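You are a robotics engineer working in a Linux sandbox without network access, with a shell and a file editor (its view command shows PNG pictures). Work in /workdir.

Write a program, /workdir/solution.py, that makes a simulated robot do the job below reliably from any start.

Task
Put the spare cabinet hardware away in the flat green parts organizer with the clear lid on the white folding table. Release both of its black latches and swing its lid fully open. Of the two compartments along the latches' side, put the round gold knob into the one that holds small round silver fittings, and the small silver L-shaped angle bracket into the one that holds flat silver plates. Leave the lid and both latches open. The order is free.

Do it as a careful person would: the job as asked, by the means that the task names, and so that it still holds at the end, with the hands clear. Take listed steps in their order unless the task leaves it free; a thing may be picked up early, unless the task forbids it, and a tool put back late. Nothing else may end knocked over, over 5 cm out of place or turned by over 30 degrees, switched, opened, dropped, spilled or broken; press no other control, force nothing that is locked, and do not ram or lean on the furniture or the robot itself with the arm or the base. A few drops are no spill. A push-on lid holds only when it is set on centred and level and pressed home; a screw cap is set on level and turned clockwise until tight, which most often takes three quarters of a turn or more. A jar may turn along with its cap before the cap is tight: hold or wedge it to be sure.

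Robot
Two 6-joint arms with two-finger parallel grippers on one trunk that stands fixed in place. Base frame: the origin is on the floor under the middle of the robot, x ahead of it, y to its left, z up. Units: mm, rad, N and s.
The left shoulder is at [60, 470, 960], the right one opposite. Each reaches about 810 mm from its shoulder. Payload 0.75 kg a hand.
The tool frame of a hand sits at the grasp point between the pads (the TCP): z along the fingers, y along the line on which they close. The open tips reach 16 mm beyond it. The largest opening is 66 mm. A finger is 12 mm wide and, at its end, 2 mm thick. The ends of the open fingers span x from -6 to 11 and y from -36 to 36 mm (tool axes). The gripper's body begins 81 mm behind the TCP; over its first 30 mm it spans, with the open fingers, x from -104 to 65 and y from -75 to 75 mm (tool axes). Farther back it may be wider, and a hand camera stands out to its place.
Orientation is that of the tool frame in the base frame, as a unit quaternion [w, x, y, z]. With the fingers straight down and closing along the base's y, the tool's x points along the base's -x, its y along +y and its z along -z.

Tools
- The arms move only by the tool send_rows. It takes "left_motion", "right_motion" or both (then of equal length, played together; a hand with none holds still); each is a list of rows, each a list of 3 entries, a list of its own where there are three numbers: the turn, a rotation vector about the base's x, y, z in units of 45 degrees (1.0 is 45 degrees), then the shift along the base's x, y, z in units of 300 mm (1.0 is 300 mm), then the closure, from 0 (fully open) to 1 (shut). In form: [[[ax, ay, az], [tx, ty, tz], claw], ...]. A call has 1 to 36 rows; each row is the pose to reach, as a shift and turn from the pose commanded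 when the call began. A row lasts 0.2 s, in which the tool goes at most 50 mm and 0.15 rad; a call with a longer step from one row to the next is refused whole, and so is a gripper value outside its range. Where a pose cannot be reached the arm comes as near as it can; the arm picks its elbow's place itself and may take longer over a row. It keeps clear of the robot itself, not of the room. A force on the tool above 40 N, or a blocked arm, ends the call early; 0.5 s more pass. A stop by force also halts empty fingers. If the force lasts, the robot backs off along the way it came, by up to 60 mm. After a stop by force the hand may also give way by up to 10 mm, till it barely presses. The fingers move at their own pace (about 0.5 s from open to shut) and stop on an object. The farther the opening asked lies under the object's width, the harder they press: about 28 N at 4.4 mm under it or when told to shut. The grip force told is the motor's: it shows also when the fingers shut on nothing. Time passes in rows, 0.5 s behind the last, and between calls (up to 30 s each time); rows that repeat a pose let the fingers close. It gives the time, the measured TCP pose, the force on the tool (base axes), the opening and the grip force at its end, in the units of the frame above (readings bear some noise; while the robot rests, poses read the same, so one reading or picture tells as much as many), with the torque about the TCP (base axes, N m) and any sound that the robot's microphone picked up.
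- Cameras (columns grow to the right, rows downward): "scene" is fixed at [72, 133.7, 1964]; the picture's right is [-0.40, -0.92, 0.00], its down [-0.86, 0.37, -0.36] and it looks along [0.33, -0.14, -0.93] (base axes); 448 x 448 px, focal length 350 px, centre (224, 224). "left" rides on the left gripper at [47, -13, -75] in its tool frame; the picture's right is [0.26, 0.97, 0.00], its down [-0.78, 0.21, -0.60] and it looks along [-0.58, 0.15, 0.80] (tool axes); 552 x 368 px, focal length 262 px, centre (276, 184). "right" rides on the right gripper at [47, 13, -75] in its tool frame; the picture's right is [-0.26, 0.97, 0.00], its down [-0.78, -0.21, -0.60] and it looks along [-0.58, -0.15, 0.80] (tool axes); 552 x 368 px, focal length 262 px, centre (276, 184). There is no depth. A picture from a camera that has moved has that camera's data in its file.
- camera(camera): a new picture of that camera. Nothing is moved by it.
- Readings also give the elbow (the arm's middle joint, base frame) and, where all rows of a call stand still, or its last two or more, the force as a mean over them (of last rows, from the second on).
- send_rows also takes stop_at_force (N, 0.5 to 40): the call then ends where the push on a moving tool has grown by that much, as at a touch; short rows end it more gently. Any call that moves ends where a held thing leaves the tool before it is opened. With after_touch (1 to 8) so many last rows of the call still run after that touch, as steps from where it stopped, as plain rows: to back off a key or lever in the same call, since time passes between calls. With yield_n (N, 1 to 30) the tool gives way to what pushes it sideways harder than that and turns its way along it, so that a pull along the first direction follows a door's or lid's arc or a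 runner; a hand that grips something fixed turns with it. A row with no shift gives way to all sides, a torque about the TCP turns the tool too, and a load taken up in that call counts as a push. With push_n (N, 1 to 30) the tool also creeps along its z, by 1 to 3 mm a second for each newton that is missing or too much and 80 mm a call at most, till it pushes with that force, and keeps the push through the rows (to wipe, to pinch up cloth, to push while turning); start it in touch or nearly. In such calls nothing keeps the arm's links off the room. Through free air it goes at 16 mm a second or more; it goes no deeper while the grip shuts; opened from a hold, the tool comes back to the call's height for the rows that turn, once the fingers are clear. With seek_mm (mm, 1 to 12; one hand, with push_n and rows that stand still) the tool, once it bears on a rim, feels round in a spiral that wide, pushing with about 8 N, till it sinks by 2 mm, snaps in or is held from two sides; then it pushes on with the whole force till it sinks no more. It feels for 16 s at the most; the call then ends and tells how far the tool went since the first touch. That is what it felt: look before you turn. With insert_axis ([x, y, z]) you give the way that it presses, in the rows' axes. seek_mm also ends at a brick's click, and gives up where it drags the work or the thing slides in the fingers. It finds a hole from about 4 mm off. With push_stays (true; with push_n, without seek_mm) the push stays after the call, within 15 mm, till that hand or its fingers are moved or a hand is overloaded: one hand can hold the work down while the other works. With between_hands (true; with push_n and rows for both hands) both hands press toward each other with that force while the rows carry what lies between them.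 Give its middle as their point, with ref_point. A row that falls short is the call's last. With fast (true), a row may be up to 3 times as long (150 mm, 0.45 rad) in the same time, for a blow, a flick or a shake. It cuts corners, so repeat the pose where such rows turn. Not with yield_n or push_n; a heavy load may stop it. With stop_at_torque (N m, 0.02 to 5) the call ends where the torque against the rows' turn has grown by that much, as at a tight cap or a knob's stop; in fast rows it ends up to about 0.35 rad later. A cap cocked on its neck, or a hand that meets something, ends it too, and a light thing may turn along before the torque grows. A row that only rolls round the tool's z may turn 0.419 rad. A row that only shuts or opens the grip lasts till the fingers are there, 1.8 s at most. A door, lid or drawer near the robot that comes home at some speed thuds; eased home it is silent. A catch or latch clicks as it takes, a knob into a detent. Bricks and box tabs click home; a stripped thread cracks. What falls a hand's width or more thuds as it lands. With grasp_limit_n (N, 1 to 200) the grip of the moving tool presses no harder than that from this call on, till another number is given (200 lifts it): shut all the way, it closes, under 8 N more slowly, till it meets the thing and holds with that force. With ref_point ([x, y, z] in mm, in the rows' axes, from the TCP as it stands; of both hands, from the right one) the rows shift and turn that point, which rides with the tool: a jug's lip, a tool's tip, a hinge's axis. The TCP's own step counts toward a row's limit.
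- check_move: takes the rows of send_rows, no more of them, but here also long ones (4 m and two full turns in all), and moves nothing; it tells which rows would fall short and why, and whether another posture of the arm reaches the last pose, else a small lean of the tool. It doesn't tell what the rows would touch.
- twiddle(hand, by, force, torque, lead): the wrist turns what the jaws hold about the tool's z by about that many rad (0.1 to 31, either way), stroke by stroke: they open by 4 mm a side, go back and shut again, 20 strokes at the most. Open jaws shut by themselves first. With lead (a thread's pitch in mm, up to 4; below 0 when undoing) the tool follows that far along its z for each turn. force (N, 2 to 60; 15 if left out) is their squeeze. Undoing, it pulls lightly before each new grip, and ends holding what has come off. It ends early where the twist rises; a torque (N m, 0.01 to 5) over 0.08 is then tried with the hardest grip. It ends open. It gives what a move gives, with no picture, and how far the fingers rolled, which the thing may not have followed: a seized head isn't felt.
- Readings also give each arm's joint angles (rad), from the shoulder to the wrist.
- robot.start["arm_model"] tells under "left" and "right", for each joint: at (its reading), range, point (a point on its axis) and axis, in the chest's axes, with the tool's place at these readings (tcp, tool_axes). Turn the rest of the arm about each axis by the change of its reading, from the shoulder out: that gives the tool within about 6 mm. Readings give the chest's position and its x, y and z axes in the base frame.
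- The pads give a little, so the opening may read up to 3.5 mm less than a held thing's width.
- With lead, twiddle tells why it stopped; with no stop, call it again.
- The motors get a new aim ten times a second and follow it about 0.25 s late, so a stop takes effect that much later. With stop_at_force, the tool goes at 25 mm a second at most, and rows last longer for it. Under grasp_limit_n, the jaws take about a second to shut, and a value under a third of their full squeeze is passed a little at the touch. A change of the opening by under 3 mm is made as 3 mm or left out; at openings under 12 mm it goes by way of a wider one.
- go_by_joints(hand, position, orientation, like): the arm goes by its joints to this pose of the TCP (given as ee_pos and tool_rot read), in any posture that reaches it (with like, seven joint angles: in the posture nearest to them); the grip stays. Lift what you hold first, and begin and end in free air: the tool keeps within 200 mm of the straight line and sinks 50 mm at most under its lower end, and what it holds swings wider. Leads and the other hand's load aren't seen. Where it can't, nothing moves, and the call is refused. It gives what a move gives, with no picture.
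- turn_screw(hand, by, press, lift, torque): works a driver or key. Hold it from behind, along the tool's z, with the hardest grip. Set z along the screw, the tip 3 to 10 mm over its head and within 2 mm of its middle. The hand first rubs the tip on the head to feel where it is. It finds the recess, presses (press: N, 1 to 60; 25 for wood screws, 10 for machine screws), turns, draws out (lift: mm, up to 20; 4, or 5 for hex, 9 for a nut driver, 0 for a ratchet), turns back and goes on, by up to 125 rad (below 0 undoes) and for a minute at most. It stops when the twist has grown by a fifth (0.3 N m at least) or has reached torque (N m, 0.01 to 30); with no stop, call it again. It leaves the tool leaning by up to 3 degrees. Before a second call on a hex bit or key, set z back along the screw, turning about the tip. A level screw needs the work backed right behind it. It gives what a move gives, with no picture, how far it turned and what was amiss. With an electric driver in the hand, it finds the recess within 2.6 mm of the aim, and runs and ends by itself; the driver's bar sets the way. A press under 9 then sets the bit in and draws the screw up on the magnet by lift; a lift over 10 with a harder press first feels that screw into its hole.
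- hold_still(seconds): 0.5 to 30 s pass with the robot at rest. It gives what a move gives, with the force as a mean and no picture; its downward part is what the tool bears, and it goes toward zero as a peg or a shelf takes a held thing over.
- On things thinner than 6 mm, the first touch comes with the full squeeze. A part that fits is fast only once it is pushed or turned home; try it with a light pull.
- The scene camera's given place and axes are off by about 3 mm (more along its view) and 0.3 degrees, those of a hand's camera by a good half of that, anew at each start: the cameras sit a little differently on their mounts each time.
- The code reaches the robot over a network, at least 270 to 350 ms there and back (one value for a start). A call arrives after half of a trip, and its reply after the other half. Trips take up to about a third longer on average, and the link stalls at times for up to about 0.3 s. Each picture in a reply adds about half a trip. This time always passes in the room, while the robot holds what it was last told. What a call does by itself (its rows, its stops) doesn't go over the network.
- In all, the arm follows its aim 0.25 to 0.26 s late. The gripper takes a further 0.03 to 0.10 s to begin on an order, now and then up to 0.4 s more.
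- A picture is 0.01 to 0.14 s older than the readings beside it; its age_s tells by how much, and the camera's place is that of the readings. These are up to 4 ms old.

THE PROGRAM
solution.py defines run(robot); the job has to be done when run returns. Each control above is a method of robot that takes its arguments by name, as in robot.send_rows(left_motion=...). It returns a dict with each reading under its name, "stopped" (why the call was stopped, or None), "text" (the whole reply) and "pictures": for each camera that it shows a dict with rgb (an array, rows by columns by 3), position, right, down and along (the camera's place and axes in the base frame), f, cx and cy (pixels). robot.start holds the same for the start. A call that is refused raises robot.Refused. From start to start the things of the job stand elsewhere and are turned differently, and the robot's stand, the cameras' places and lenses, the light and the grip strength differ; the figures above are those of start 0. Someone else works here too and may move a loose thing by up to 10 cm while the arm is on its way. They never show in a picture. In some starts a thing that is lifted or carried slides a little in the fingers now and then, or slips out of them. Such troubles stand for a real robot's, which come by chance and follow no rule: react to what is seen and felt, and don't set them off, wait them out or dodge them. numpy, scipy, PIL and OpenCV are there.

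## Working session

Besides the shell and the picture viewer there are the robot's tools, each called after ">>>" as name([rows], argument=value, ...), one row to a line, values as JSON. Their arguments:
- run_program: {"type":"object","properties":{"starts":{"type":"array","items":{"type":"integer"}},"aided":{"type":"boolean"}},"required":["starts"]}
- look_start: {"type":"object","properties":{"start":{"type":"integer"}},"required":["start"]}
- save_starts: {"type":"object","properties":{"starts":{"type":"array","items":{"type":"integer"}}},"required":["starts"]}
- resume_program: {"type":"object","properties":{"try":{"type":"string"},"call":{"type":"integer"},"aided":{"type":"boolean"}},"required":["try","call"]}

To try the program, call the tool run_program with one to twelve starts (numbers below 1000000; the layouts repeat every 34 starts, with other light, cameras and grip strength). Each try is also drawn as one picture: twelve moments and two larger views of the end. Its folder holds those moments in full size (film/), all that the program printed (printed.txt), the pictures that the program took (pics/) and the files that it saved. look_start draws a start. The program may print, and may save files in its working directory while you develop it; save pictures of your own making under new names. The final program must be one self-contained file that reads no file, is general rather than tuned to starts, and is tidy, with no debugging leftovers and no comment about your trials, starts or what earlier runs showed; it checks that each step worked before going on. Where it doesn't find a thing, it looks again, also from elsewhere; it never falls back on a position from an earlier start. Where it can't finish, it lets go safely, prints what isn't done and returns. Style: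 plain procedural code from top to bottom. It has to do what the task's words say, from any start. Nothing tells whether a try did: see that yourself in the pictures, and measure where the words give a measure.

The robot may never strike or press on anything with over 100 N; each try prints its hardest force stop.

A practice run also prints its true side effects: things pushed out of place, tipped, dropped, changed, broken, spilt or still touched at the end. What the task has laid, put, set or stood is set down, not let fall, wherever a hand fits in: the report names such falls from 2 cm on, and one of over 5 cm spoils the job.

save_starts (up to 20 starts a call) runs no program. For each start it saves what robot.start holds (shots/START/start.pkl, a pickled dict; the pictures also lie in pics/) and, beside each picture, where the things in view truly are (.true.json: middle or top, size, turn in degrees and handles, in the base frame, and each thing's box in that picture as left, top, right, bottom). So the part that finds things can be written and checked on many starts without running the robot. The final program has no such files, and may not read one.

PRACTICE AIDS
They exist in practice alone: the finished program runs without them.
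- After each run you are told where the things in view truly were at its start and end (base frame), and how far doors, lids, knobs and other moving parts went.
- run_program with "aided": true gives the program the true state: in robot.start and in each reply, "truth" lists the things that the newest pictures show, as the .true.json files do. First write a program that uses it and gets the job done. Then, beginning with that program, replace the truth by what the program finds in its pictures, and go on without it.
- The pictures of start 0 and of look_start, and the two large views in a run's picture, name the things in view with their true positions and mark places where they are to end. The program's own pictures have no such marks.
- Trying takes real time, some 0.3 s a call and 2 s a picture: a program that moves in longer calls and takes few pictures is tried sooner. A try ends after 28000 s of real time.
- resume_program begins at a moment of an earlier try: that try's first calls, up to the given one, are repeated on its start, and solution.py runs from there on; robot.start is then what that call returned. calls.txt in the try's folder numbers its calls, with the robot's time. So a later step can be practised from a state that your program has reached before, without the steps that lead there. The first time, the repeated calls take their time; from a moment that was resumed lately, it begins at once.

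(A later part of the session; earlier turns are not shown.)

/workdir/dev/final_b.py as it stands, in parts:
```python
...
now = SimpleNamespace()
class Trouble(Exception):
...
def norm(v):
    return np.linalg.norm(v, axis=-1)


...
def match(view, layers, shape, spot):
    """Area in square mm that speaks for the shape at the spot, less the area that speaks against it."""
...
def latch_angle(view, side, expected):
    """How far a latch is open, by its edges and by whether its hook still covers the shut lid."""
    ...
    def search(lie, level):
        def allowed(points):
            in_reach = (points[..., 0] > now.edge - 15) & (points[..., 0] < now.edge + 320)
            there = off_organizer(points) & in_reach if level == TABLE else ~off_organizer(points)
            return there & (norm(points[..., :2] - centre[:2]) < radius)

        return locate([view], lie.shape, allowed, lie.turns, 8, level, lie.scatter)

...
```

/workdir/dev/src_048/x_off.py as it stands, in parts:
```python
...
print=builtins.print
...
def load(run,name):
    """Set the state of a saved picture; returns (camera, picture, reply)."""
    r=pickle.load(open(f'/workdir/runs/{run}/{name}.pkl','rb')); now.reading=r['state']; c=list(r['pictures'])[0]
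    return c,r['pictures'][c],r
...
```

```bash
cd /workdir; python - <<'E'
import json,glob
seen={}
for f in sorted(glob.glob('shots/*/pics/*.true.json')):
    d=json.load(open(f))
    L=d if isinstance(d,list) else d.get('things',d)
    cup=[t for t in L if t['name']=='green parts cup']
    if not cup: continue
    c=cup[0]['centre']
    for t in L:
        if 'centre' in t and not any(k in t['name'] for k in('organizer','knob','bracket','cam fit','mounting','dowel','screw')):
            key=(t['name'],round((t['centre'][0]-c[0])/10),round((t['centre'][1]-c[1])/10))
            seen.setdefault(key,[t,c,0])[2]+=1
for k,(t,c,n) in sorted(seen.items()):
    print(n,t['name'],[round(t['centre'][0]-c[0]),round(t['centre'][1]-c[1]),t['centre'][2]],t.get('size'),t.get('yaw'))
E
cat dev/all.py; cat src/x_off.py | head -50; grep -n -E "^\s*(note|tell|spy|dump\w*)\(" src/8_carry.py src/9a_room.py src/6_latch.py | cut -c1-190; ./mk e22
```

```text
204 carpenter pencil [-3, -80, 883.0] [145.0, 14.0, 7.0] 0.0
84 cup hinge [30, -160, 888.0] [96.0, 34.0, 17.0] -30.0
9 door damper [-42, -413, 891.0] [50.0, 18.0, 15.0] 8.0
12 door damper [20, -624, 891.0] [50.0, 18.0, 15.0] 131.0
12 door damper [69, -584, 891.0] [50.0, 18.0, 15.0] 133.0
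3 door damper [95, -471, 891.0] [50.0, 18.0, 15.0] -75.0
309 green parts cup [0, 0, 935.0] [105.0, 105.0, 110.0] -90.0
12 hinge leaflet [200, -205, 880.0] None None
36 hinge pack [170, -108, 893.0] [210.0, 42.0, 26.0] 1.0
36 hinge pack [190, -85, 919.0] [210.0, 42.0, 26.0] 9.0
3 hinge pack [200, -60, 893.0] [210.0, 42.0, 26.0] 3.0
276 impact driver [60, -760, 1018.0] [124.0, 62.0, 164.0] 10.0
126 impact driver battery [65, -759, 908.0] [114.0, 75.0, 56.0] 10.0
42 impact driver battery release catch [124, -749, 908.0] None None
258 impact driver chuck [139, -746, 1071.0] None None
48 impact driver direction switch [71, -762, 1039.0] None None
33 impact driver trigger [93, -754, 1025.0] None None
135 lid [230, -950, 1120.0] [33.0, 33.0, 13.0] -90.0
132 plinth clip pack [80, 130, 896.0] [190.0, 70.0, 32.0] 0.0
270 twist drill bit [-20, -930, 884.0] [120.0, 8.0, 8.0] -90.0
9 water bottle [230, -950, 1001.0] [72.0, 72.0, 243.0] -90.0
import glob,time
exec(''.join(open(f).read() for f in sorted(glob.glob('/workdir/src/[0-9]*.py'))+['/workdir/src/x_aid.py','/workdir/src/x_off.py']))
import json
print=builtins.print
def layout(i):
    class Rb: start=pickle.load(open(f'/workdir/shots/{i}/start.pkl','rb'))
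    begin(Rb)
    r={'truth':json.load(open(f'/workdir/shots/{i}/pics/000_scene.true.json'))['things']}
    now.origin,now.axes=true_org(r); now.latch={-1:0.,1:0.}; now.lid=0
    d=truth(r,'impact driver')
    now.driver=None
    if d: now.driver=np.array(d['centre'][:2]+[TABLE,np.radians(d['yaw'])])
    else: now.driver=np.array({4:[430,-200],6:[380,-150],12:[380,-50],18:[430,-100]}.get(i%34,[0,0])+[TABLE,.1745])
    r0={'truth':json.load(open(f'/workdir/shots/{i%34}/pics/000_scene.true.json'))['things']}
    if not d and truth(r0,'impact driver'): d=truth(r0,'impact driver'); now.driver=np.array(d['centre'][:2]+[TABLE,np.radians(d['yaw'])])
    now.cup=np.array(truth(r0,'green parts cup')['centre'][:2]+[TABLE,0.]); now.edge=now.cup[0]-76
    return r

def load(run,name):
    """Set the state of a saved picture; returns (camera, picture, reply)."""
    r=pickle.load(open(f'/workdir/runs/{run}/{name}.pkl','rb')); now.reading=r['state']; c=list(r['pictures'])[0]
    return c,r['pictures'][c],r
def draw(view,marks,pts=None,s=2,extra=None):
    im=rgb_of(view); im=cv2.resize(im,None,fx=s,fy=s,interpolation=cv2.INTER_CUBIC)
    px=project(view,marks.points if pts is None else pts)
    for p,k in zip(px,marks.kind): cv2.circle(im,tuple(np.round(((p+.5)*s-.5)*8).astype(int).tolist()),7,[(255,0,0),(255,0,255),(0,0,255),(255,255,0),(255,0,0)][k],-1,shift=3)
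    if extra: cv2.putText(im,extra,(5,20),0,0.6,(255,255,0),2)
    return im
def sheet(ims,cols,out='/workdir/dev/m.png',scale=1):
    h=max(i.shape[0] for i in ims); w=max(i.shape[1] for i in ims); W=np.zeros((h*((len(ims)+cols-1)//cols),w*cols,3),'uint8')
    for k,i in enumerate(ims): W[k//cols*h:k//cols*h+i.shape[0],k%cols*w:k%cols*w+i.shape[1]]=i
    Image.fromarray(cv2.resize(W,None,fx=scale,fy=scale,interpolation=cv2.INTER_AREA)).save(out)

def rgb_of(view):
    g=view.light+view.green*2/3; m=view.light-view.green/3
    return np.clip(np.exp(np.stack([m+view.warm/2,g,m-view.warm/2],-1))*230-20,0,255).astype('uint8')
def wrap(a): return (a+180)%360-180
def true_things(r):
    k,b=loose_things()
    for t,n in((k,'brass cabinet knob'),(b,'angle bracket')):
        x=truth(r,n); t.spot=np.array(x['centre'][:2]+[TABLE,np.radians(x['yaw'])])
    k.side,b.side=1,-1
    return [k,b]
def load_pic(run,name,width_=66):
    """State from a run's own picture (hand camera): joints by IK of the pose as read."""
    hand=name.split('_')[1]; j=json.load(open(f'/workdir/runs/{run}/pics/{name}.json'))
    j=j.get('camera',j) if isinstance(j.get('camera'),dict) else j
    pic={k:np.array(j[k]) if isinstance(j[k],list) else j[k] for k in j}; pic['rgb']=np.array(Image.open(f'/workdir/runs/{run}/pics/{name}.png').convert('RGB'))
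    return hand,pic

def undump(f):
    import os
src/8_carry.py:52:        note('spot', thing.name, spot, area, 'tipped' * bool(lie.scatter))
src/8_carry.py:53:        dump_spot(view, thing, radius)
src/8_carry.py:200:    tell(hand, 'at thing')
src/8_carry.py:202:    tell(hand, 'gripped')
src/8_carry.py:208:    note('NOT HELD', bool(now.loaded[hand]))
src/8_carry.py:225:    note('LOST', thing.name, pose(hand)[0])
src/8_carry.py:240:    tell(hand, 'put')
src/8_carry.py:249:    spy(hand)
src/8_carry.py:268:    tell(plan.hand, 'over')
src/8_carry.py:271:    tell(plan.hand, 'drawn')
src/8_carry.py:282:        note('carry', thing.name, plan.hand, plan.cost, tilt_of(plan.grasp.R), plan.release.spot)
src/9a_room.py:51:    note('leg', leg @ now.axes)
src/9a_room.py:124:    tell(hand, 'drag')
src/9a_room.py:131:    tell(hand, 'dragged')
src/9a_room.py:146:        note('slide left', shift @ now.axes, yaw)
src/9a_room.py:155:        spy('scene')
src/9a_room.py:231:    note('best pose', best[0], (best[1] - now.home[0]) @ now.home[1], np.degrees(rotvec(best[2] @ now.home[1].T)[2]))
src/9a_room.py:291:    dump('place', view=view, thing=thing, final=final)
src/9a_room.py:312:    note('better place', thing.name, *best)
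src/9a_room.py:335:        note('delivery', thing.name, cost)
src/6_latch.py:59:            dump_latch(view, side, plan.hand)
src/6_latch.py:60:            note('latch', side, angle)
src/6_latch.py:77:    tell(hand, 'set %.1f' % lean_of(plan))
src/6_latch.py:79:    tell(hand, 'pressed %.1f' % lean_of(plan))
src/6_latch.py:84:            tell(hand, 'lean %.1f' % lean_of(plan))
src/6_latch.py:89:            tell(hand, 'open %.1f' % lean_of(plan))
src/6_latch.py:90:    spy(hand)
src/6_latch.py:94:            tell(hand, 'lever %.1f' % lean_of(plan))
src/6_latch.py:98:    tell(hand, 'shut %.1f' % lean_of(plan))
src/6_latch.py:111:        tell(hand, 'flat')
src/6_latch.py:113:    spy(hand)
src/6_latch.py:130:        note('spread', side, plan.hand, plan.cost, tilt_of(plan.R))
src/6_latch.py:152:        note('check latch', side, angle)
```

>>> run_program(starts=[2061,2056,2055,2063], aided=true)

```text
start 2061: the program ran to its end; ended at 542 s after 304 calls; force stops 0; side effects: none; picture: runs/054_start2061/film.png
truly, at the start (base frame, mm): organizer left latch middle [556.0, 70.0, 957.0], turned to 0.0 degrees (shut 0.0, open 60.0); organizer right latch middle [426.0, 79.0, 957.0], turned to 0.0 degrees (shut 0.0, open 60.0); organizer lid middle [480.0, -83.0, 970.0], turned to -0.0 degrees (shut 0.0, open 105.0); brass cabinet knob middle [513.0, 168.0, 893.0], turned -27.0 degrees; organizer's front right compartment top [428.0, -5.0, 884.0], turned 178.0 degrees; angle bracket middle [454.0, 129.0, 900.0], turned -143.0 degrees; organizer's front left compartment top [542.0, -13.0, 884.0], turned 178.0 degrees; impact driver middle [480.0, -350.0, 1018.0], turned 10.0 degrees; impact driver direction switch middle [491.0, -352.0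, 1039.0], slid to 0.0 (shut 0.0, open 7.0); green parts cup middle [420.0, 410.0, 935.0], turned -90.0 degrees; cam fitting middle [405.0, 425.0, 890.0], turned -95.0 degrees; twist drill bit middle [400.0, -520.0, 884.0], turned -90.0 degrees; cam fitting middle [404.0, 396.0, 890.0], turned -88.0 degrees; cam fitting middle [435.0, 425.0, 890.0], turned -93.0 degrees; impact driver chuck middle [559.0, -336.0, 1071.0], turned to 0.0 degrees (shut 0.0, open 360.0); cam fitting middle [436.0, 394.0, 890.0], turned -93.0 degrees
truly, at the end (base frame, mm): organizer left latch middle [530.0, 136.0, 941.0], turned to 60.0 degrees (shut 0.0, open 60.0); organizer right latch middle [401.0, 124.0, 941.0], turned to 60.0 degrees (shut 0.0, open 60.0); organizer lid middle [503.0, -269.0, 1106.0], turned to 103.7 degrees (shut 0.0, open 105.0); brass cabinet knob middle [426.0, 19.0, 897.0], turned 122.0 degrees; organizer's front right compartment top [419.0, 14.0, 884.0], turned -173.0 degrees; angle bracket middle [532.0, 23.0, 909.0], turned -120.0 degrees; organizer's front left compartment top [533.0, 24.0, 884.0], turned -173.0 degrees; green parts cup middle [420.0, 410.0, 935.0], turned -90.0 degrees; twist drill bit middle [400.0, -520.0, 884.0], turned -90.0 degrees; cam fitting middle [405.0, 425.0, 890.0], turned -95.0 degrees; impact driver middle [480.0, -350.0, 1018.0], turned 10.0 degrees; cam fitting middle [404.0, 396.0, 890.0], turned -88.0 degrees; cam fitting middle [435.0, 425.0, 890.0], turned -93.0 degrees; cam fitting middle [436.0, 394.0, 890.0], turned -93.0 degrees; impact driver chuck middle [559.0, -336.0, 1071.0], turned to 0.0 degrees (shut 0.0, open 360.0); carpenter pencil middle [418.0, 330.0, 883.0], turned 0.0 degrees
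truly, parts that move: organizer left latch turns from 0 (shut) to 60 (open) degrees: 0 at the start, 0 to 60 on the way, 60 at the end; organizer right latch turns from 0 (shut) to 60 (open) degrees: 0 at the start, 0 to 60 on the way, 60 at the end; organizer lid turns from 0 (shut) to 105 (open) degrees: -0 at the start, -0 to 103.7 on the way, 103.7 at the end; impact driver direction switch slides from 0 (shut) to 7 (open) mm: 0 at the start, 0 to 0 on the way, 0 at the end; impact driver chuck turns from 0 (shut) to 360 (open) degrees: 0 at the start, 0 to 0 on the way, 0 at the end; impact driver battery release catch turns from 0 (shut) to 14 (open) degrees: -0 at the start, -0 to -0 on the way, -0 at the end; impact driver trigger slides from 0 (shut) to 8 (open) mm: -0 at the start, -0 to -0 on the way, -0 at the end; open hinge carton front flap turns from 0 (shut) to 120 (open) degrees: 61.9 at the start, 61.2 to 61.9 on the way, 61.2 at the end
cpu 116 t 537

start 2056: the program ran to its end; ended at 515 s after 314 calls; force stops 0; side effects: none; picture: runs/054_start2056/film.png
truly, at the start (base frame, mm): organizer left latch middle [571.0, 92.0, 957.0], turned to 0.0 degrees (shut 0.0, open 60.0); organizer right latch middle [441.0, 82.0, 957.0], turned to 0.0 degrees (shut 0.0, open 60.0); organizer lid middle [519.0, -70.0, 970.0], turned to -0.0 degrees (shut 0.0, open 105.0); brass cabinet knob middle [437.0, 180.0, 893.0], turned -3.0 degrees; organizer's front right compartment top [456.0, -1.0, 884.0], turned -173.0 degrees; angle bracket middle [488.0, 138.0, 900.0], turned 66.0 degrees; impact driver middle [480.0, -350.0, 1018.0], turned 10.0 degrees; impact driver direction switch middle [491.0, -352.0, 1039.0],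 slid to 0.0 (shut 0.0, open 7.0); green parts cup middle [420.0, 410.0, 935.0], turned -90.0 degrees; twist drill bit middle [400.0, -520.0, 884.0], turned -90.0 degrees; cam fitting middle [435.0, 425.0, 890.0], turned -93.0 degrees; impact driver chuck middle [559.0, -336.0, 1071.0], turned to 0.0 degrees (shut 0.0, open 360.0); carpenter pencil middle [417.0, 330.0, 883.0], turned 0.0 degrees; impact driver battery middle [485.0, -349.0, 908.0], turned 10.0 degrees; plinth clip pack middle [500.0, 540.0, 896.0], turned 0.0 degrees; impact driver battery release catch middle [544.0, -339.0, 908.0], turned to -0.0 degrees (shut 0.0, open 14.0)
truly, at the end (base frame, mm): organizer left latch middle [595.0, 135.0, 941.0], turned to 60.0 degrees (shut 0.0, open 60.0); organizer right latch middle [466.0, 147.0, 941.0], turned to 60.0 degrees (shut 0.0, open 60.0); organizer lid middle [513.0, -43.0, 970.0], turned to -0.0 degrees (shut 0.0, open 105.0); brass cabinet knob middle [437.0, 183.0, 893.0], turned -5.0 degrees; organizer's front right compartment top [463.0, 36.0, 884.0], turned 177.0 degrees; angle bracket middle [562.0, 460.0, 900.0], turned -86.0 degrees; twist drill bit middle [400.0, -520.0, 884.0], turned -90.0 degrees; green parts cup middle [420.0, 410.0, 935.0], turned -90.0 degrees; impact driver middle [480.0, -350.0, 1018.0], turned 10.0 degrees; cam fitting middle [405.0, 425.0, 890.0], turned -95.0 degrees; cam fitting middle [404.0, 396.0, 890.0], turned -88.0 degrees; cam fitting middle [435.0, 425.0, 890.0], turned -93.0 degrees; plinth clip pack middle [500.0, 541.0, 896.0], turned 0.0 degrees; cam fitting middle [436.0, 394.0, 890.0], turned -93.0 degrees; impact driver chuck middle [559.0, -336.0, 1071.0], turned to 0.0 degrees (shut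 0.0, open 360.0); lid middle [650.0, -540.0, 1120.0], turned -90.0 degrees
truly, parts that move: organizer left latch turns from 0 (shut) to 60 (open) degrees: 0 at the start, 0 to 60 on the way, 60 at the end; organizer right latch turns from 0 (shut) to 60 (open) degrees: 0 at the start, 0 to 60 on the way, 60 at the end; organizer lid turns from 0 (shut) to 105 (open) degrees: -0 at the start, -0 to -0 on the way, -0 at the end; impact driver direction switch slides from 0 (shut) to 7 (open) mm: 0 at the start, 0 to 0 on the way, 0 at the end; impact driver chuck turns from 0 (shut) to 360 (open) degrees: 0 at the start, 0 to 0 on the way, 0 at the end; impact driver battery release catch turns from 0 (shut) to 14 (open) degrees: -0 at the start, -0 to -0 on the way, -0 at the end; open hinge carton front flap turns from 0 (shut) to 120 (open) degrees: 61.9 at the start, 61.2 to 61.9 on the way, 61.2 at the end; open hinge carton right flap turns from 0 (shut) to 120 (open) degrees: 92 at the start, 92 to 92.1 on the way, 92.1 at the end
Setback: the knob isn't found.
Setback: the knob isn't found.
Setback: the knob isn't found.
Setback: the knob isn't found.
Not done: the knob isn't put away.
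Not done: the bracket isn't put away.
Not done: the lid isn't fully open.
cpu 81 t 512

start 2055: the program ran to its end; ended at 415 s after 216 calls; force stops 0; side effects: none; picture: runs/054_start2055/film.png
truly, at the start (base frame, mm): organizer left latch middle [268.0, 3.0, 957.0], turned to 0.0 degrees (shut 0.0, open 60.0); organizer right latch middle [233.0, -122.0, 957.0], turned to 0.0 degrees (shut 0.0, open 60.0); organizer lid middle [402.0, -102.0, 970.0], turned to -0.0 degrees (shut 0.0, open 105.0); brass cabinet knob middle [291.0, 154.0, 893.0], turned -67.0 degrees; organizer's front right compartment top [315.0, -137.0, 884.0], turned -104.0 degrees; angle bracket middle [264.0, 217.0, 900.0], turned 174.0 degrees; organizer's front left compartment top [346.0, -27.0, 884.0], turned -104.0 degrees; impact driver middle [380.0, -350.0, 1018.0], turned 10.0 degrees; impact driver chuck middle [459.0, -336.0, 1071.0], turned to 0.0 degrees (shut 0.0, open 360.0); green parts cup middle [320.0, 410.0, 935.0], turned -90.0 degrees; lid middle [550.0, -540.0, 1120.0], turned -90.0 degrees; cam fitting middle [305.0, 425.0, 890.0], turned -95.0 degrees; cam fitting middle [335.0, 425.0, 890.0], turned -93.0 degrees; cam fitting middle [304.0, 396.0, 890.0], turned -88.0 degrees; twist drill bit middle [300.0, -520.0, 884.0], turned -90.0 degrees; cam fitting middle [336.0, 394.0, 890.0], turned -93.0 degrees
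truly, at the end (base frame, mm): organizer left latch middle [251.0, 23.0, 941.0], turned to 60.0 degrees (shut 0.0, open 60.0); organizer right latch middle [211.0, -100.0, 941.0], turned to 60.0 degrees (shut 0.0, open 60.0); organizer lid middle [615.0, -164.0, 1105.0], turned to 105.0 degrees (shut 0.0, open 105.0); brass cabinet knob middle [320.0, -136.0, 898.0], turned -101.0 degrees; organizer's front right compartment top [319.0, -127.0, 884.0], turned -106.0 degrees; angle bracket middle [352.0, -20.0, 907.0], turned -92.0 degrees; organizer's front left compartment top [354.0, -19.0, 884.0], turned -106.0 degrees; impact driver middle [380.0, -350.0, 1018.0], turned 10.0 degrees; twist drill bit middle [300.0, -520.0, 884.0], turned -90.0 degrees; green parts cup middle [320.0, 410.0, 935.0], turned -90.0 degrees; plinth clip pack middle [400.0, 540.0, 896.0], turned 0.0 degrees; cam fitting middle [305.0, 425.0, 890.0], turned -95.0 degrees; impact driver chuck middle [459.0, -336.0, 1071.0], turned to 0.0 degrees (shut 0.0, open 360.0); cam fitting middle [335.0, 425.0, 890.0], turned -93.0 degrees; water bottle middle [550.0, -540.0, 1001.0], turned -90.0 degrees; impact driver battery middle [385.0, -349.0, 908.0], turned 10.0 degrees
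truly, parts that move: organizer left latch turns from 0 (shut) to 60 (open) degrees: 0 at the start, 0 to 60 on the way, 60 at the end; organizer right latch turns from 0 (shut) to 60 (open) degrees: 0 at the start, 0 to 60 on the way, 60 at the end; organizer lid turns from 0 (shut) to 105 (open) degrees: -0 at the start, -0 to 105 on the way, 105 at the end; impact driver chuck turns from 0 (shut) to 360 (open) degrees: 0 at the start, 0 to 0 on the way, 0 at the end; impact driver battery release catch turns from 0 (shut) to 14 (open) degrees: -0 at the start, -0 to -0 on the way, -0 at the end
cpu 113 t 410

start 2063: the program ran to its end; ended at 294 s after 161 calls; force stops 0; side effects: none; picture: runs/054_start2063/film.png
truly, at the start (base frame, mm): organizer left latch middle [209.0, -91.0, 957.0], turned to 0.0 degrees (shut 0.0, open 60.0); organizer right latch middle [223.0, -220.0, 957.0], turned to 0.0 degrees (shut 0.0, open 60.0); organizer lid middle [373.0, -138.0, 970.0], turned to -0.0 degrees (shut 0.0, open 105.0); brass cabinet knob middle [407.0, 74.0, 893.0], turned -51.0 degrees; organizer's front right compartment top [306.0, -203.0, 884.0], turned -82.0 degrees; angle bracket middle [273.0, 60.0, 900.0], turned -145.0 degrees; organizer's front left compartment top [293.0, -90.0, 884.0], turned -82.0 degrees; impact driver middle [380.0, -450.0, 1018.0], turned 10.0 degrees; impact driver chuck middle [459.0, -436.0, 1071.0], turned to 0.0 degrees (shut 0.0, open 360.0); impact driver battery middle [385.0, -449.0, 908.0], turned 10.0 degrees; green parts cup middle [320.0, 310.0, 935.0], turned -90.0 degrees; plinth clip pack middle [400.0, 440.0, 896.0], turned 0.0 degrees; impact driver battery release catch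 middle [444.0, -439.0, 908.0], turned to -0.0 degrees (shut 0.0, open 14.0); cam fitting middle [305.0, 325.0, 890.0], turned -95.0 degrees; lid middle [550.0, -640.0, 1120.0], turned -90.0 degrees; cam fitting middle [335.0, 325.0, 890.0], turned -93.0 degrees
truly, at the end (base frame, mm): organizer left latch middle [176.0, -94.0, 941.0], turned to 60.0 degrees (shut 0.0, open 60.0); organizer right latch middle [187.0, -224.0, 941.0], turned to 60.0 degrees (shut 0.0, open 60.0); organizer lid middle [584.0, -126.0, 1105.0], turned to 105.0 degrees (shut 0.0, open 105.0); brass cabinet knob middle [296.0, -202.0, 897.0], turned 25.0 degrees; organizer's front right compartment top [297.0, -207.0, 884.0], turned -83.0 degrees; angle bracket middle [289.0, -99.0, 909.0], turned 156.0 degrees; organizer's front left compartment top [288.0, -93.0, 884.0], turned -83.0 degrees; impact driver middle [380.0, -450.0, 1018.0], turned 10.0 degrees; impact driver chuck middle [459.0, -436.0, 1071.0], turned to 0.0 degrees (shut 0.0, open 360.0); twist drill bit middle [300.0, -620.0, 884.0], turned -90.0 degrees; lid middle [550.0, -640.0, 1120.0], turned -90.0 degrees; impact driver battery middle [385.0, -449.0, 908.0], turned 10.0 degrees; plinth clip pack middle [400.0, 440.0, 896.0], turned 0.0 degrees; impact driver battery release catch middle [444.0, -439.0, 908.0], turned to -0.0 degrees (shut 0.0, open 14.0); green parts cup middle [320.0, 310.0, 935.0], turned -90.0 degrees; water bottle middle [550.0, -640.0, 1001.0], turned -90.0 degrees
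truly, parts that move: organizer left latch turns from 0 (shut) to 60 (open) degrees: 0 at the start, 0 to 60 on the way, 60 at the end; organizer right latch turns from 0 (shut) to 60 (open) degrees: 0 at the start, 0 to 60 on the way, 60 at the end; organizer lid turns from 0 (shut) to 105 (open) degrees: -0 at the start, -0 to 105 on the way, 105 at the end; impact driver chuck turns from 0 (shut) to 360 (open) degrees: 0 at the start, 0 to 0 on the way, 0 at the end; impact driver battery release catch turns from 0 (shut) to 14 (open) degrees: -0 at the start, -0 to -0 on the way, -0 at the end; impact driver direction switch slides from 0 (shut) to 7 (open) mm: 0 at the start, 0 to 0 on the way, 0 at the end; impact driver trigger slides from 0 (shut) to 8 (open) mm: -0 at the start, -0 to -0 on the way, -0 at the end
cpu 63 t 289
```

```bash
cd /workdir; cat runs/054_start2056/log.txt | grep -Ev "^(set|pressed|lean|open|lever|shut|flat)" | sed -E 's/ +/ /g' | cut -c1-170 | head -120
```

```text
 above 0.88 [ 0.3 -0.4 -0.1 -1.3]
 above 0.32 [-1.2 0.9 -2.5 0. ]
 organizer 39320.66 [0.88, 0.32]
 above 0.88 [ 0. -0. 0. -1.2]
 silver 0.31 0.04
 above 0.88 [-0. -0. 0. -1.3]
 spot knob [442.6 186.6 880. -0.3] 503.48 
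 spot bracket [493.9 144.6 880. 1.2] 667.50 
 best pose 110.35 [20.1 23.4 0. ] -6.00
 delivery knob 19.55
 delivery bracket 200
 above 0.88 [ 0. -0. 0. -1.3]
 sight left [0.87] [ 0.2 -0.1 -0. 0.8 -0.6 -1.1 -0.1 -0.2 0.1 0. 0. -0.2]
 better place bracket 44.22 [583. 480. 880.]
 carry bracket left 25.70 19.91 [583. 480. 880. 2.2]
 spot bracket [499.3 142.5 880. 1.2] 722.36 
 spot bracket [498.8 143.2 880. 1.2] 584.43 
at thing left t 68.4 tip [187.7 21.8 890.6] F [-14.5, 12.1, -1.2] w 26.9 
gripped left t 70.0 tip [187.4 20.9 891.5] F [-5.4, 6.2, 5.7] w 2.5 
put left t 78.6 tip [ 520.9 -115.1 893.6] F [2.4, -0.4, 11.5] w 1.8 
 TRUE left latch 0 right latch 0 lid -0 moved [-7.1 -0.4] 0.0
 spot bracket [583.9 480.7 880. 2.2] 837.43 
 delivery bracket 89.78
 above 0.88 [ 0.4 -1.5 0. -0.9]
 better place bracket 31.57 [568. 465. 880.]
 carry bracket left 10.18 24.00 [568. 465. 880. 2.2]
 spot bracket [582.1 482.3 880. 2.2] 667.77 
 spot bracket [582.9 480.9 880. 2.2] 472.14 
at thing left t 102.0 tip [ 530.7 -116.3 890. ] F [-0.5, -1.2, -5.9] w 26.8 
gripped left t 103.6 tip [ 530.6 -118.2 892.1] F [7.1, -1.0, 1.1] w 1.4 
put left t 113.0 tip [516.3 -99.9 891.6] F [-16.7, 2.3, -0.3] w 1.4 
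 TRUE left latch 0 right latch 0 lid -0 moved [-7.1 -0.4] 0.0
 spot bracket [566. 467.3 880. 2.2] 659.32 
 delivery bracket 200
 above 0.87 [ 0.1 -0.1 0.1 -1.2]
 better place bracket 30.99 [568. 465. 880.]
 carry bracket left 3.28 0.00 [568. 465. 880. 5.3]
 spot bracket [566.2 460.3 880. 2.1] 748.75 
 spot bracket [568.9 457.4 880. 5.3] 610.72 
 carry bracket left 1.60 8.00 [568. 465. 880. 11.]
 spot bracket [565.8 466.9 880. 2.2] 813.33 
 carry bracket left 3.28 0.00 [568. 465. 880. 5.3]
 spot bracket [566.5 461.8 880. 2.2] 754.67 
 spot bracket [567.8 461.3 880. 2.1] 679.84 
at thing left t 159.2 tip [510.8 -98.4 892.9] F [1.7, 0.4, -6.8] w 27.5 
gripped left t 160.8 tip [509.1 -98.6 894.9] F [-2.2, 0.0, -2.4] w 1.4 
put left t 173.7 tip [547. -75.4 893.6] F [13.5, 1.1, 17.0] w 1.4 
 TRUE left latch 0 right latch 0 lid -0 moved [-7.1 -0.4] 0.0
 spot bracket [566.6 468.8 880. -1. ] 817.77 
 delivery bracket 69.94
 above 0.87 [ 0. 0. -0. -1.1]
 better place bracket 31.02 [568. 465. 880.]
 carry bracket left 2.09 8.00 [568. 465. 880. 4.8]
 spot bracket [566.6 469.2 880. 5.3] 844.67 
 spot bracket [566.1 468.9 880. 5.3] 618.47 
at thing left t 194.1 tip [551.6 -76.8 891.2] F [-18.1, -1.5, -1.8] w 27.5 
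gripped left t 195.7 tip [551.5 -76.8 891.2] F [-5.2, -0.3, 2.7] w 1.4 
put left t 205.7 tip [551.1 -86.9 891.2] F [-13.9, -0.5, 2.1] w 1.4 
 TRUE left latch 0 right latch 0 lid -0 moved [-7.1 -0.4] 0.0
 spot bracket [567.3 468.6 880. 4.8] 850.02 
 delivery bracket 41.12
 slide left [26.3 24.7 0. ] -6.08
 leg [ 26.3 24.7 -13.3]
 sight right [0.93] [ 0. 0.4 0. 0.3 -0.4 -0.1 0.6 0.5 0. -0.1 -0.1 -0. ]
drag right t 228.5 tip [ 25.3 92.5 975.4] F [8.8, 9.6, 11.8] w 0.0 
dragged right t 232.2 tip [ 62. 112.5 975.7] F [-5.1, -15.1, 10.9] w 0.0 
 above 0.89 [ 0.3 -0.1 -0.2 -1.2]
 TRUE left latch 0 right latch 0 lid -0 moved [18.1 21.3] -6.9
 slide left [1.3 2.4 0. ] 0.61
 spread 1 left 13.55 21.14
 sight left [0.95] [ 0.1 0. 0. 0.3 0.1 -0.1 0. 0.1 -0. -0. -0.5 -0.2]
 TRUE left latch 0 right latch 27 lid -0 moved [14. 19.7] -6.9
 sight left [0.49, 0.57, 0.35] [-0.4 -0.3 -0.5 -0.5 -1. -0.4 0.1 -0.5 0.2 -0.3 2.8 -1.6]
 angles 1 [0.43, 0.47, 0.54, 0.66, 0.77, 1.0, 1.0, 0.85, 0.65, 0.6]
 latch 1 35.00
 spread 1 left 9.18 16.52
 sight left [0.75] [ 0.2 0.1 0. 0.1 -0. -0.3 0.1 -0. -0.1 -0.6 0.2 -0.8]
 TRUE left latch 0 right latch 60 lid -0 moved [56.7 33.7] -15.0
 sight left [0.67, 0.75, 0.96] [-0.1 -0.1 -0.1 0.2 -0.1 -0.1 0. -0.2 0.2 -0.3 1.1 -0.8]
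 angles 1 [1.0, 0.98, 0.95, 0.87, 0.83, 0.72, 0.71, 0.71, 0.69, 0.69]
 latch 1 60.00
 spread -1 left 24.48 40.51
 sight left [0.92] [ 0.1 0.1 0.1 -0.1 0.7 0.2 0.1 -0.1 0.1 -0.5 0.3 -0.1]
 TRUE left latch 26 right latch 60 lid -0 moved [50.5 31.1] -15.0
 sight left [0.76, 0.89, 0.88] [ 0.4 0.1 0.2 0.3 1. 0.1 0.1 0.1 0.2 -0.3 -0.8 -1.2]
 angles -1 [0.51, 0.59, 0.4]
 latch -1 5.00
 spread -1 left 24.47 40.51
 sight left [0.75] [ 0. 0.1 0.1 -0.2 0.3 -0. 0. -0. -0. -0.2 0.1 0. ]
 TRUE left latch 50 right latch 60 lid -0 moved [45.3 37.5] -17.9
 sight left [0.73, 0.85, 0.85] [-1.1 0.2 0.1 -0.8 -0.4 0.4 -0.3 -0.5 -0.1 1.6 2.6 1.9]
 angles -1 [1.0, 1.0, 1.0, 0.98, 0.92, 0.83, 0.71, 0.7, 0.7, 0.66]
 latch -1 45.00
 spread -1 left 22.29 35.61
 sight left [0.86] [-0.1 -0.8 -0.4 0.2 0.2 0.2 -0. -0. 0.6 0. 0.2 0. ]
 TRUE left latch 60 right latch 60 lid -0 moved [81.1 10.9] -9.1
 sight left [0.73, 0.8, 0.92] [-0.5 0.4 0.3 0. -0.1 0.6 -0.1 -0.2 -0.3 0.6 1.2 1.3]
 angles -1 [1.0, 0.99, 0.95, 0.84, 0.74, 0.57, 0.55, 0.52, 0.46, 0.44]
 latch -1 60.00
 above 0.91 [ 0.5 0.9 0.2 -0.7]
 spot knob [426.9 192. 880. 0.3] -42.47 
 spot knob [440.6 185.7 880. 0.6] 156.08 
 spot knob [440.6 185.7 880. 0.6] 156.08 
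 spot knob [432.7 187.1 880. 0.5] 126.06 
 spot knob [432.7 187.1 880. 0.5] 126.06 
 spot knob [432. 188. 880. -0.9] 38.74 
 spot knob [432. 188. 880. -0.9] 38.74 
 spot knob [ 200. -720. 880. 0.] -1000000.00 
 spot knob [665.7 188.9 880. -0. ] -114.06 
 spot knob [ 200. -720. 880. 0.] -1000000.00 
 spot knob [341.7 456.6 880. -0.2] -0.76 
 spot knob [ 200. -720. 880. 0.] -1000000.00 
 spot knob [340.6 480.6 880. 0.3] 0.00 
 spot knob [ 200. -720. 880. 0.] -1000000.00 
 spot knob [381.3 497.7 880. 1.1] -323.10 
 spot knob [ 200. -720. 880. 0.] -1000000.00 
 spot knob [ 200. -720. 880. 0.] -1000000.00 
Setback: the knob isn't found.
Traceback (most recent call last):
 File "solution.py", line 2166, in run
```

```bash
cd /workdir; cat runs/054_start2061/log.txt | grep -Ev "^(set|pressed|lean|open|lever|shut|flat)" | sed -E 's/ +/ /g' | cut -c1-170 | head -120; sed -n 50,80p src/x_off.py
```

```text
 above 0.39 [ 0.6 1.5 0.1 -0.3]
 above 0.95 [ 0.4 -0.1 0.2 -0.8]
 organizer 41399.45 [0.39, 0.95]
 above 0.94 [ 0. -0. 0. -0.8]
 silver 0.27 0.04
 above 0.94 [-0. -0. -0. -0.8]
 spot knob [511.1 168.9 880. 0.3] 471.37 
 spot bracket [451.3 129.4 880. 3.8] 786.77 
 best pose 92.42 [18. 24.2 0. ] 8.00
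 delivery knob 200
 above 0.94 [ 0. -0. 0. -0.8]
 sight left [0.88] [-0.2 -0.4 -0.2 -0.3 -0. 0.4 -0.3 0.1 0.2 0.1 -0. -0. ]
 sight right [0.95] [ 0.2 0.3 0.2 -0.2 -0.6 -0.3 -0.6 -0.1 -0.7 0.1 0. 0.1]
 better place knob 12.25 [404. 210. 880.]
 carry knob left 2.41 8.00 [404. 210. 880. 1.4]
 spot knob [511.5 165.7 880. -0.2] 543.29 
 spot knob [511.6 163.1 880. -0.6] 485.88 
at thing left t 86.4 tip [247.5 -18.3 885.9] F [-22.5, 14.8, -3.2] w 55.9 
gripped left t 88.2 tip [247.4 -18.4 885.1] F [-14.3, 9.3, -0.5] w 25.9 
put left t 99.5 tip [289.7 94. 886.6] F [-10.8, 9.9, 1.4] w 25.9 
 TRUE left latch 0 right latch 0 lid -0 moved [0. 0.] 0.0
 spot knob [403.1 214.6 880. 0.4] 596.50 
 delivery knob 7.04
 delivery bracket 200
 above 0.94 [-0.1 0. -0. -0.8]
 better place bracket 36.13 [599. 435. 880.]
 carry bracket left 7.81 24.00 [599. 435. 880. 4.6]
 spot bracket [452.9 124.3 880. 3.8] 926.85 
 spot bracket [452.6 121.8 880. 3.8] 688.10 
at thing left t 125.3 tip [212.2 19.9 893.3] F [-8.7, 5.6, 1.2] w 27.0 
gripped left t 126.9 tip [212.6 19.9 892.7] F [-15.0, 10.4, 0.6] w 1.4 
put left t 137.8 tip [543.6 -90.4 892.3] F [3.2, 0.9, 11.7] w 1.4 
 TRUE left latch 0 right latch 0 lid -0 moved [0. 0.] 0.0
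 spot bracket [595.1 435.6 880. 4.6] 664.98 
 delivery bracket 200
 above 0.94 [ 0. -0. 0. -0.8]
 better place bracket 27.20 [599. 480. 880.]
 carry bracket left 15.69 16.00 [599. 480. 880. 4.9]
 spot bracket [594.8 437.1 880. 4.6] 854.98 
 spot bracket [595.4 435. 880. 4.6] 528.15 
at thing left t 163.3 tip [544.8 -85.6 889.1] F [-16.6, -0.4, -0.2] w 27.3 
gripped left t 164.9 tip [544.8 -86.2 889.8] F [-12.4, -0.4, -0.4] w 1.4 
put left t 174.5 tip [591. -80.3 890.2] F [-18.0, -0.5, 0.7] w 1.4 
 TRUE left latch 0 right latch 0 lid -0 moved [0. 0.] 0.0
 spot bracket [599.1 485.6 880. 4.9] 946.70 
 delivery bracket 33.91
 slide left [18.1 24.2 0. ] 7.97
 leg [18.1 24.2 17.4]
drag left t 187.8 tip [123. 58. 982.] F [9.1, -15.0, 14.2] w 0.0 
dragged left t 193.8 tip [132.8 98.8 982.5] F [3.5, 7.7, 7.6] w 0.0 
 above 0.94 [-0. 0.1 0.2 -1. ]
 TRUE left latch 0 right latch 0 lid -0 moved [19. 27.5] 8.6
 slide left [-0.7 -1.1 0. ] -0.09
 spread 1 left 12.23 21.14
 sight left [0.91] [-0. 0.5 0.3 -0.2 0. 0. -0.1 0.1 -0.4 0.3 -0.3 0.2]
 TRUE left latch 0 right latch 28 lid -0 moved [17.2 25.3] 8.6
 sight left [0.69, 0.88, 0.74] [ 0.1 0.4 0.3 -0.2 0.3 -0.1 0. 0. -0.2 -0.2 -0. -0.4]
 angles 1 [0.6, 0.63, 0.69, 0.87, 0.94, 0.94, 0.73, 0.72, 0.67, 0.65]
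 latch 1 40.00
 spread 1 left 10.91 21.14
 sight left [0.92] [-0.1 -0.1 -0.1 -0. 0.2 0.2 0. -0. 0.2 -0. 0.3 0.1]
 TRUE left latch 0 right latch 60 lid -0 moved [26.1 32.6] 6.3
 sight left [0.59, 0.74, 0.88] [ 0. 0.3 0.1 -0. -0.1 -0.1 0.1 -0.1 -0.2 -0.4 0.6 -0.6]
 angles 1 [0.93, 0.92, 0.86, 0.75, 0.71, 0.66, 0.67, 0.62, 0.59, 0.65]
 latch 1 60.00
 spread -1 left 23.65 35.61
 sight left [0.85] [ 0.2 -0. 0. -0.1 0.2 0. 0.1 0. 0.1 -0.5 -0.2 0.1]
 TRUE left latch 30 right latch 60 lid -0 moved [26.1 31.6] 6.3
 sight left [0.74, 0.86, 0.86] [-1.1 -0.4 -0.3 -1.7 -0.2 0.5 -0.2 -0.6 0.5 1.1 3.4 1.7]
 angles -1 [0.95, 0.87, 0.89, 0.92, 0.8, 0.89, 1.0, 0.98, 0.77, 0.62]
 latch -1 30.00
 spread -1 left 18.14 30.73
 sight left [0.87] [-0. -0.3 -0.1 0. 0.3 0.2 0. -0. 0.3 -0. 0.2 0. ]
 TRUE left latch 60 right latch 60 lid -0 moved [74.8 20.5] 11.5
 sight left [0.73, 0.77, 0.91] [-0.3 0.4 0.2 0.1 -0. 0.2 -0. -0.3 -0.2 0.1 1.6 -0.1]
 angles -1 [0.99, 0.96, 0.91, 0.79, 0.72, 0.51, 0.55, 0.54, 0.52, 0.47]
 latch -1 60.00
 above 0.94 [ 1. 1.3 0.2 -0.9]
 spot knob [400. 218.3 880. 0.5] 488.74 
 spot bracket [ 200. -720. 880. 0.] -1000000.00 
 spot bracket [592.9 472.8 880. 4.9] 741.44 
 best pose 47.38 [74.4 18.6 0. ] 10.89
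 delivery knob 3.42
 delivery bracket 13.44
 slide left [0. 0. 0.] 0.00
 lift left 3.06
 sight left [0.82] [ 0.6 0.3 0.2 1.1 -0.6 -0. 0.2 0.3 -0.1 -0.7 -1.3 -0.5]
 sight left [0.85] [ 0.1 0.1 0. 0.2 -0.4 0.1 0.1 -0. -0.2 -0.2 0.1 0. ]
to tab left t 327.2 tip [182.1 4.3 977.9] F [14.6, -8.7, -0.1] w 65.6 
to tab left t 330.5 tip [168.6 4.9 959.9] F [8.1, -6.8, -5.1] w 65.6 
to tab left t 332.6 tip [166.5 -4. 961.4] F [12.7, -8.9, 0.5] w 65.6 
to tab left t 336.2 tip [163.3 -5.9 949.1] F [16.5, -9.7, -1.8] w 65.6 
to tab left t 338.2 tip [159.6 0.4 952. ] F [15.5, -9.2, -1.6] w 65.6 
 TRUE left latch 60 right latch 60 lid 0 moved [74.1 18.8] 10.9
pinch left t 340.4 tip [160.6 0.2 951.9] F [17.3, -7.1, 0.4] w 59.7 
raised left t 342.2 tip [ 96.4 -2.9 1134.7] F [-17.4, 12.6, -15.7] w 59.7 
 TRUE left latch 60 right latch 60 lid 35 moved [71.3 18. ] 10.3
 above 0.99 [ 0.7 0.4 0.1 -0.5]
 lid angle 35.00 0.97 35.00 0.97
 swing right 25.04
swung 103.5 right t 365.7 tip [-226.8 84.6 1227.6] F [7.1, 14.5, 1.7] w 0.0 
 TRUE left latch 60 right latch 60 lid 103 moved [70.4 17. ] 10.3
 above 1.00 [-0.1 0.1 -0. 0.5]
 lid angle 103.02 1.00 103.02 1.00
 above 1.00 [ 0. -0.2 -0. -0.3]
 silver 0.58 0.09
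 spot knob [400.9 218.1 880. 0.3] 497.94 
 spot bracket [ 200. -720. 880. 0.] -1000000.00 
 spot bracket [595.1 481.9 880. 4.9] 682.99 
 carry knob left 3.42 8.00 [400.2 55.9 884. 2.9]
 spot knob [401.7 212. 880. 0.3] 500.79 
 spot knob [400.4 212.9 880. 0.3] 452.63 
at thing left t 405.5 tip [232.3 42.5 883.1] F [12.0, -8.6, -4.7] w 55.9 
gripped left t 407.1 tip [233.4 42.9 883.9] F [10.1, -6.0, 0.0] w 27.3 
 sight left [0.99] [ 0.3 -0.1 0.1 0.4 1. 0.3 0.1 0.3 0.2 -0.1 -0.4 0.3]
put left t 421.2 tip [ 75.7 57.5 889.8] F [15.7, -21.0, -0.5] w 27.3 
 TRUE left latch 60 right latch 60 lid 103 moved [70.4 17. ] 10.3
 spot knob [404. 58.1 884. 0.4] 543.95 
 carry bracket left 17.11 16.00 [499.2 66.3 884. 10.4]
 spot bracket [594.4 481.6 880. 4.9] 717.84 
    import os
    d=pickle.load(open(f,'rb')); un=lambda v:SimpleNamespace(**{k:(x.astype('float32') if getattr(x,'size',0)>999 else x) for k,x in vars(v).items()})
    class Rb: start=pickle.load(open(os.path.dirname(f)+'/start.pkl','rb'))
    vars(now).update(d['state']); now.robot=Rb; now.table_views={h:[un(v) for v in vs] for h,vs in now.table_views.items()}
    return {k:un(v) if hasattr(v,'light') else v for k,v in d.items()}
def dump(*a,**k): pass
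def dump_spot(*a): pass
```

```bash
cd /workdir; export OMP_NUM_THREADS=1; ls runs/*/latch*.pkl | wc -l; ls runs/*/place*.pkl | wc -l; cat > dev/v30.py <<'E'
exec(open('/workdir/dev/all.py').read())
note=lambda *a:None
from collections import Counter
C=Counter()
for f in sorted(glob.glob('/workdir/runs/0[45]*/latch*.pkl')):
    d=pickle.load(open(f,'rb'))
    if d['angle']<38: continue
    v=SimpleNamespace(**{k:(x.astype('float32') if getattr(x,'size',0)>99 else x) for k,x in d['view'].items()})
    now.origin,now.axes,now.latch,now.lid=d['origin'],d['axes'],d['latch'],0
    a=latch_angle(v,d['side'],55)
    C[(int(round(d['angle']/5)*5),a)]+=1
for k in sorted(C,key=lambda k:(k[0],k[1] or -1)): print(k,C[k])
E
timeout 550 python dev/v30.py; cd runs; for d in 0[45]*_start*; do grep -h -A3 "^flat" $d/log.txt 2>/dev/null | grep -m1 TRUE ; done | head -0; cd ..; python - <<'E'
import glob,re
import numpy as np
rows=[]
for f in sorted(glob.glob('/workdir/runs/0[45]*/log.txt')):
    L=open(f).read().split('\n'); last=None; side=None; flat=False
    for l in L:
        m=re.match(r'\s*spread (-?1) ',l)
        if m: side=int(m[1])
        if l.startswith('flat'): flat=True
        if 'TRUE' in l and 'moved' in l and 'left latch' in l and 'right latch' in l:
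            a=float(re.search(r'left latch (-?\d+)',l)[1]); b=float(re.search(r'right latch (-?\d+)',l)[1])
            mv=np.array(re.search(r'moved \[(.*?)\]',l)[1].split(),float)
            cur=(a,b,mv)
            if flat and last is not None: rows.append((last[0 if side<0 else 1],cur[0 if side<0 else 1],np.linalg.norm(mv-last[2])))
            last=cur; flat=False
R=np.array(rows); print(len(R))
for lo,hi in((0,20),(20,30),(30,40),(40,50),(50,57),(57,61)):
    m=(R[:,0]>=lo)&(R[:,0]<hi)
    if m.any(): print(lo,hi,m.sum(),'after',np.percentile(R[m,1],[0,10,50]).round(),'drag',np.percentile(R[m,2],[10,50,90,100]).round())
E
```

```text
417
196
(40, np.float64(40.0)) 3
(40, np.float64(45.0)) 2
(45, np.float64(45.0)) 1
(45, np.float64(50.0)) 1
(50, np.float64(5.0)) 1
(50, np.float64(55.0)) 6
(55, np.float64(55.0)) 5
(60, np.float64(55.0)) 63
(60, np.float64(60.0)) 50
71
0 20 4 after [53. 53. 55.] drag [16. 24. 40. 44.]
20 30 56 after [37. 60. 60.] drag [ 4. 14. 45. 53.]
30 40 10 after [59. 60. 60.] drag [ 4. 10. 44. 50.]
50 57 1 after [60. 60. 60.] drag [45. 45. 45. 45.]
```

```bash
cd /workdir; sed -n 100,116p src/6_latch.py; grep -h -B5 -A2 "^flat" runs/054_start2056/log.txt runs/054_start2061/log.txt runs/054_start2055/log.txt runs/054_start2063/log.txt | grep -E "flat|TRUE|spread|--" | sed -E 's/ +/ /g' | cut -c1-150
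```

```text
    return done


def flatten(plan, side):
    """Push a latch that stands partly open on to its stop, with the shut fingertips behind its hook."""
    hand, first = plan.hand, 166 if lid_is_shut() else 132 + 0.7 * now.latch[side]
    path = on_tip(at([first, first, 181, 192, 182], side * LATCH_V, [990, 967, 959, 943, 966]), plan.R)
    reach(hand, path[0], plan.R, claw=1, exact=True)
    path = solve(hand, path, plan.R, 1)
    if follow(hand, path[1:-1]):
        settle(hand, path[-2], 2.5)
        tell(hand, 'flat')
        follow(hand, path[-1:])
    spy(hand)
    rise(hand, 50)


 spread 1 left 9.18 16.52
flat left t 277.6 tip [194. 64.1 944.9] F [13.2, -14.7, 3.4] w 0.0 
 TRUE left latch 0 right latch 60 lid -0 moved [56.7 33.7] -15.0
--
 spread -1 left 22.29 35.61
flat left t 343.7 tip [197. -66.7 949.4] F [0.1, -5.1, 12.0] w 0.0 
 TRUE left latch 60 right latch 60 lid -0 moved [81.1 10.9] -9.1
--
 spread 1 left 10.91 21.14
flat left t 238.3 tip [190.7 63.8 948.4] F [-10.9, 13.0, 0.1] w 0.0 
 TRUE left latch 0 right latch 60 lid -0 moved [26.1 32.6] 6.3
--
 spread -1 left 18.14 30.73
flat left t 276.8 tip [193.7 -67.7 947.9] F [0.6, -6.1, 12.3] w 0.0 
 TRUE left latch 60 right latch 60 lid -0 moved [74.8 20.5] 11.5
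--
 spread 1 right 1.78 7.00
flat right t 76.4 tip [192.9 64.3 947.3] F [-1.5, -15.4, 24.7] w 0.0 
 TRUE left latch 0 right latch 60 lid -0 moved [-0.7 3. ] -1.1
--
 spread -1 right 4.44 12.19
flat right t 119.6 tip [192.3 -65.4 951.5] F [5.8, -9.0, 25.4] w 0.0 
 TRUE left latch 60 right latch 60 lid -0 moved [ 9.6 -10.9] 1.8
--
 spread 1 right 1.76 7.00
flat right t 58.2 tip [193.4 64.1 945.1] F [5.4, -1.1, 20.3] w 0.0 
 TRUE left latch 0 right latch 60 lid -0 moved [1.4 0.5] -1.2
--
 spread -1 right 1.77 7.00
flat right t 102.8 tip [190.9 -68.2 947. ] F [-0.2, -14.8, 7.4] w 0.0 
 TRUE left latch 60 right latch 60 lid -0 moved [11. 3.3] -2.3
```

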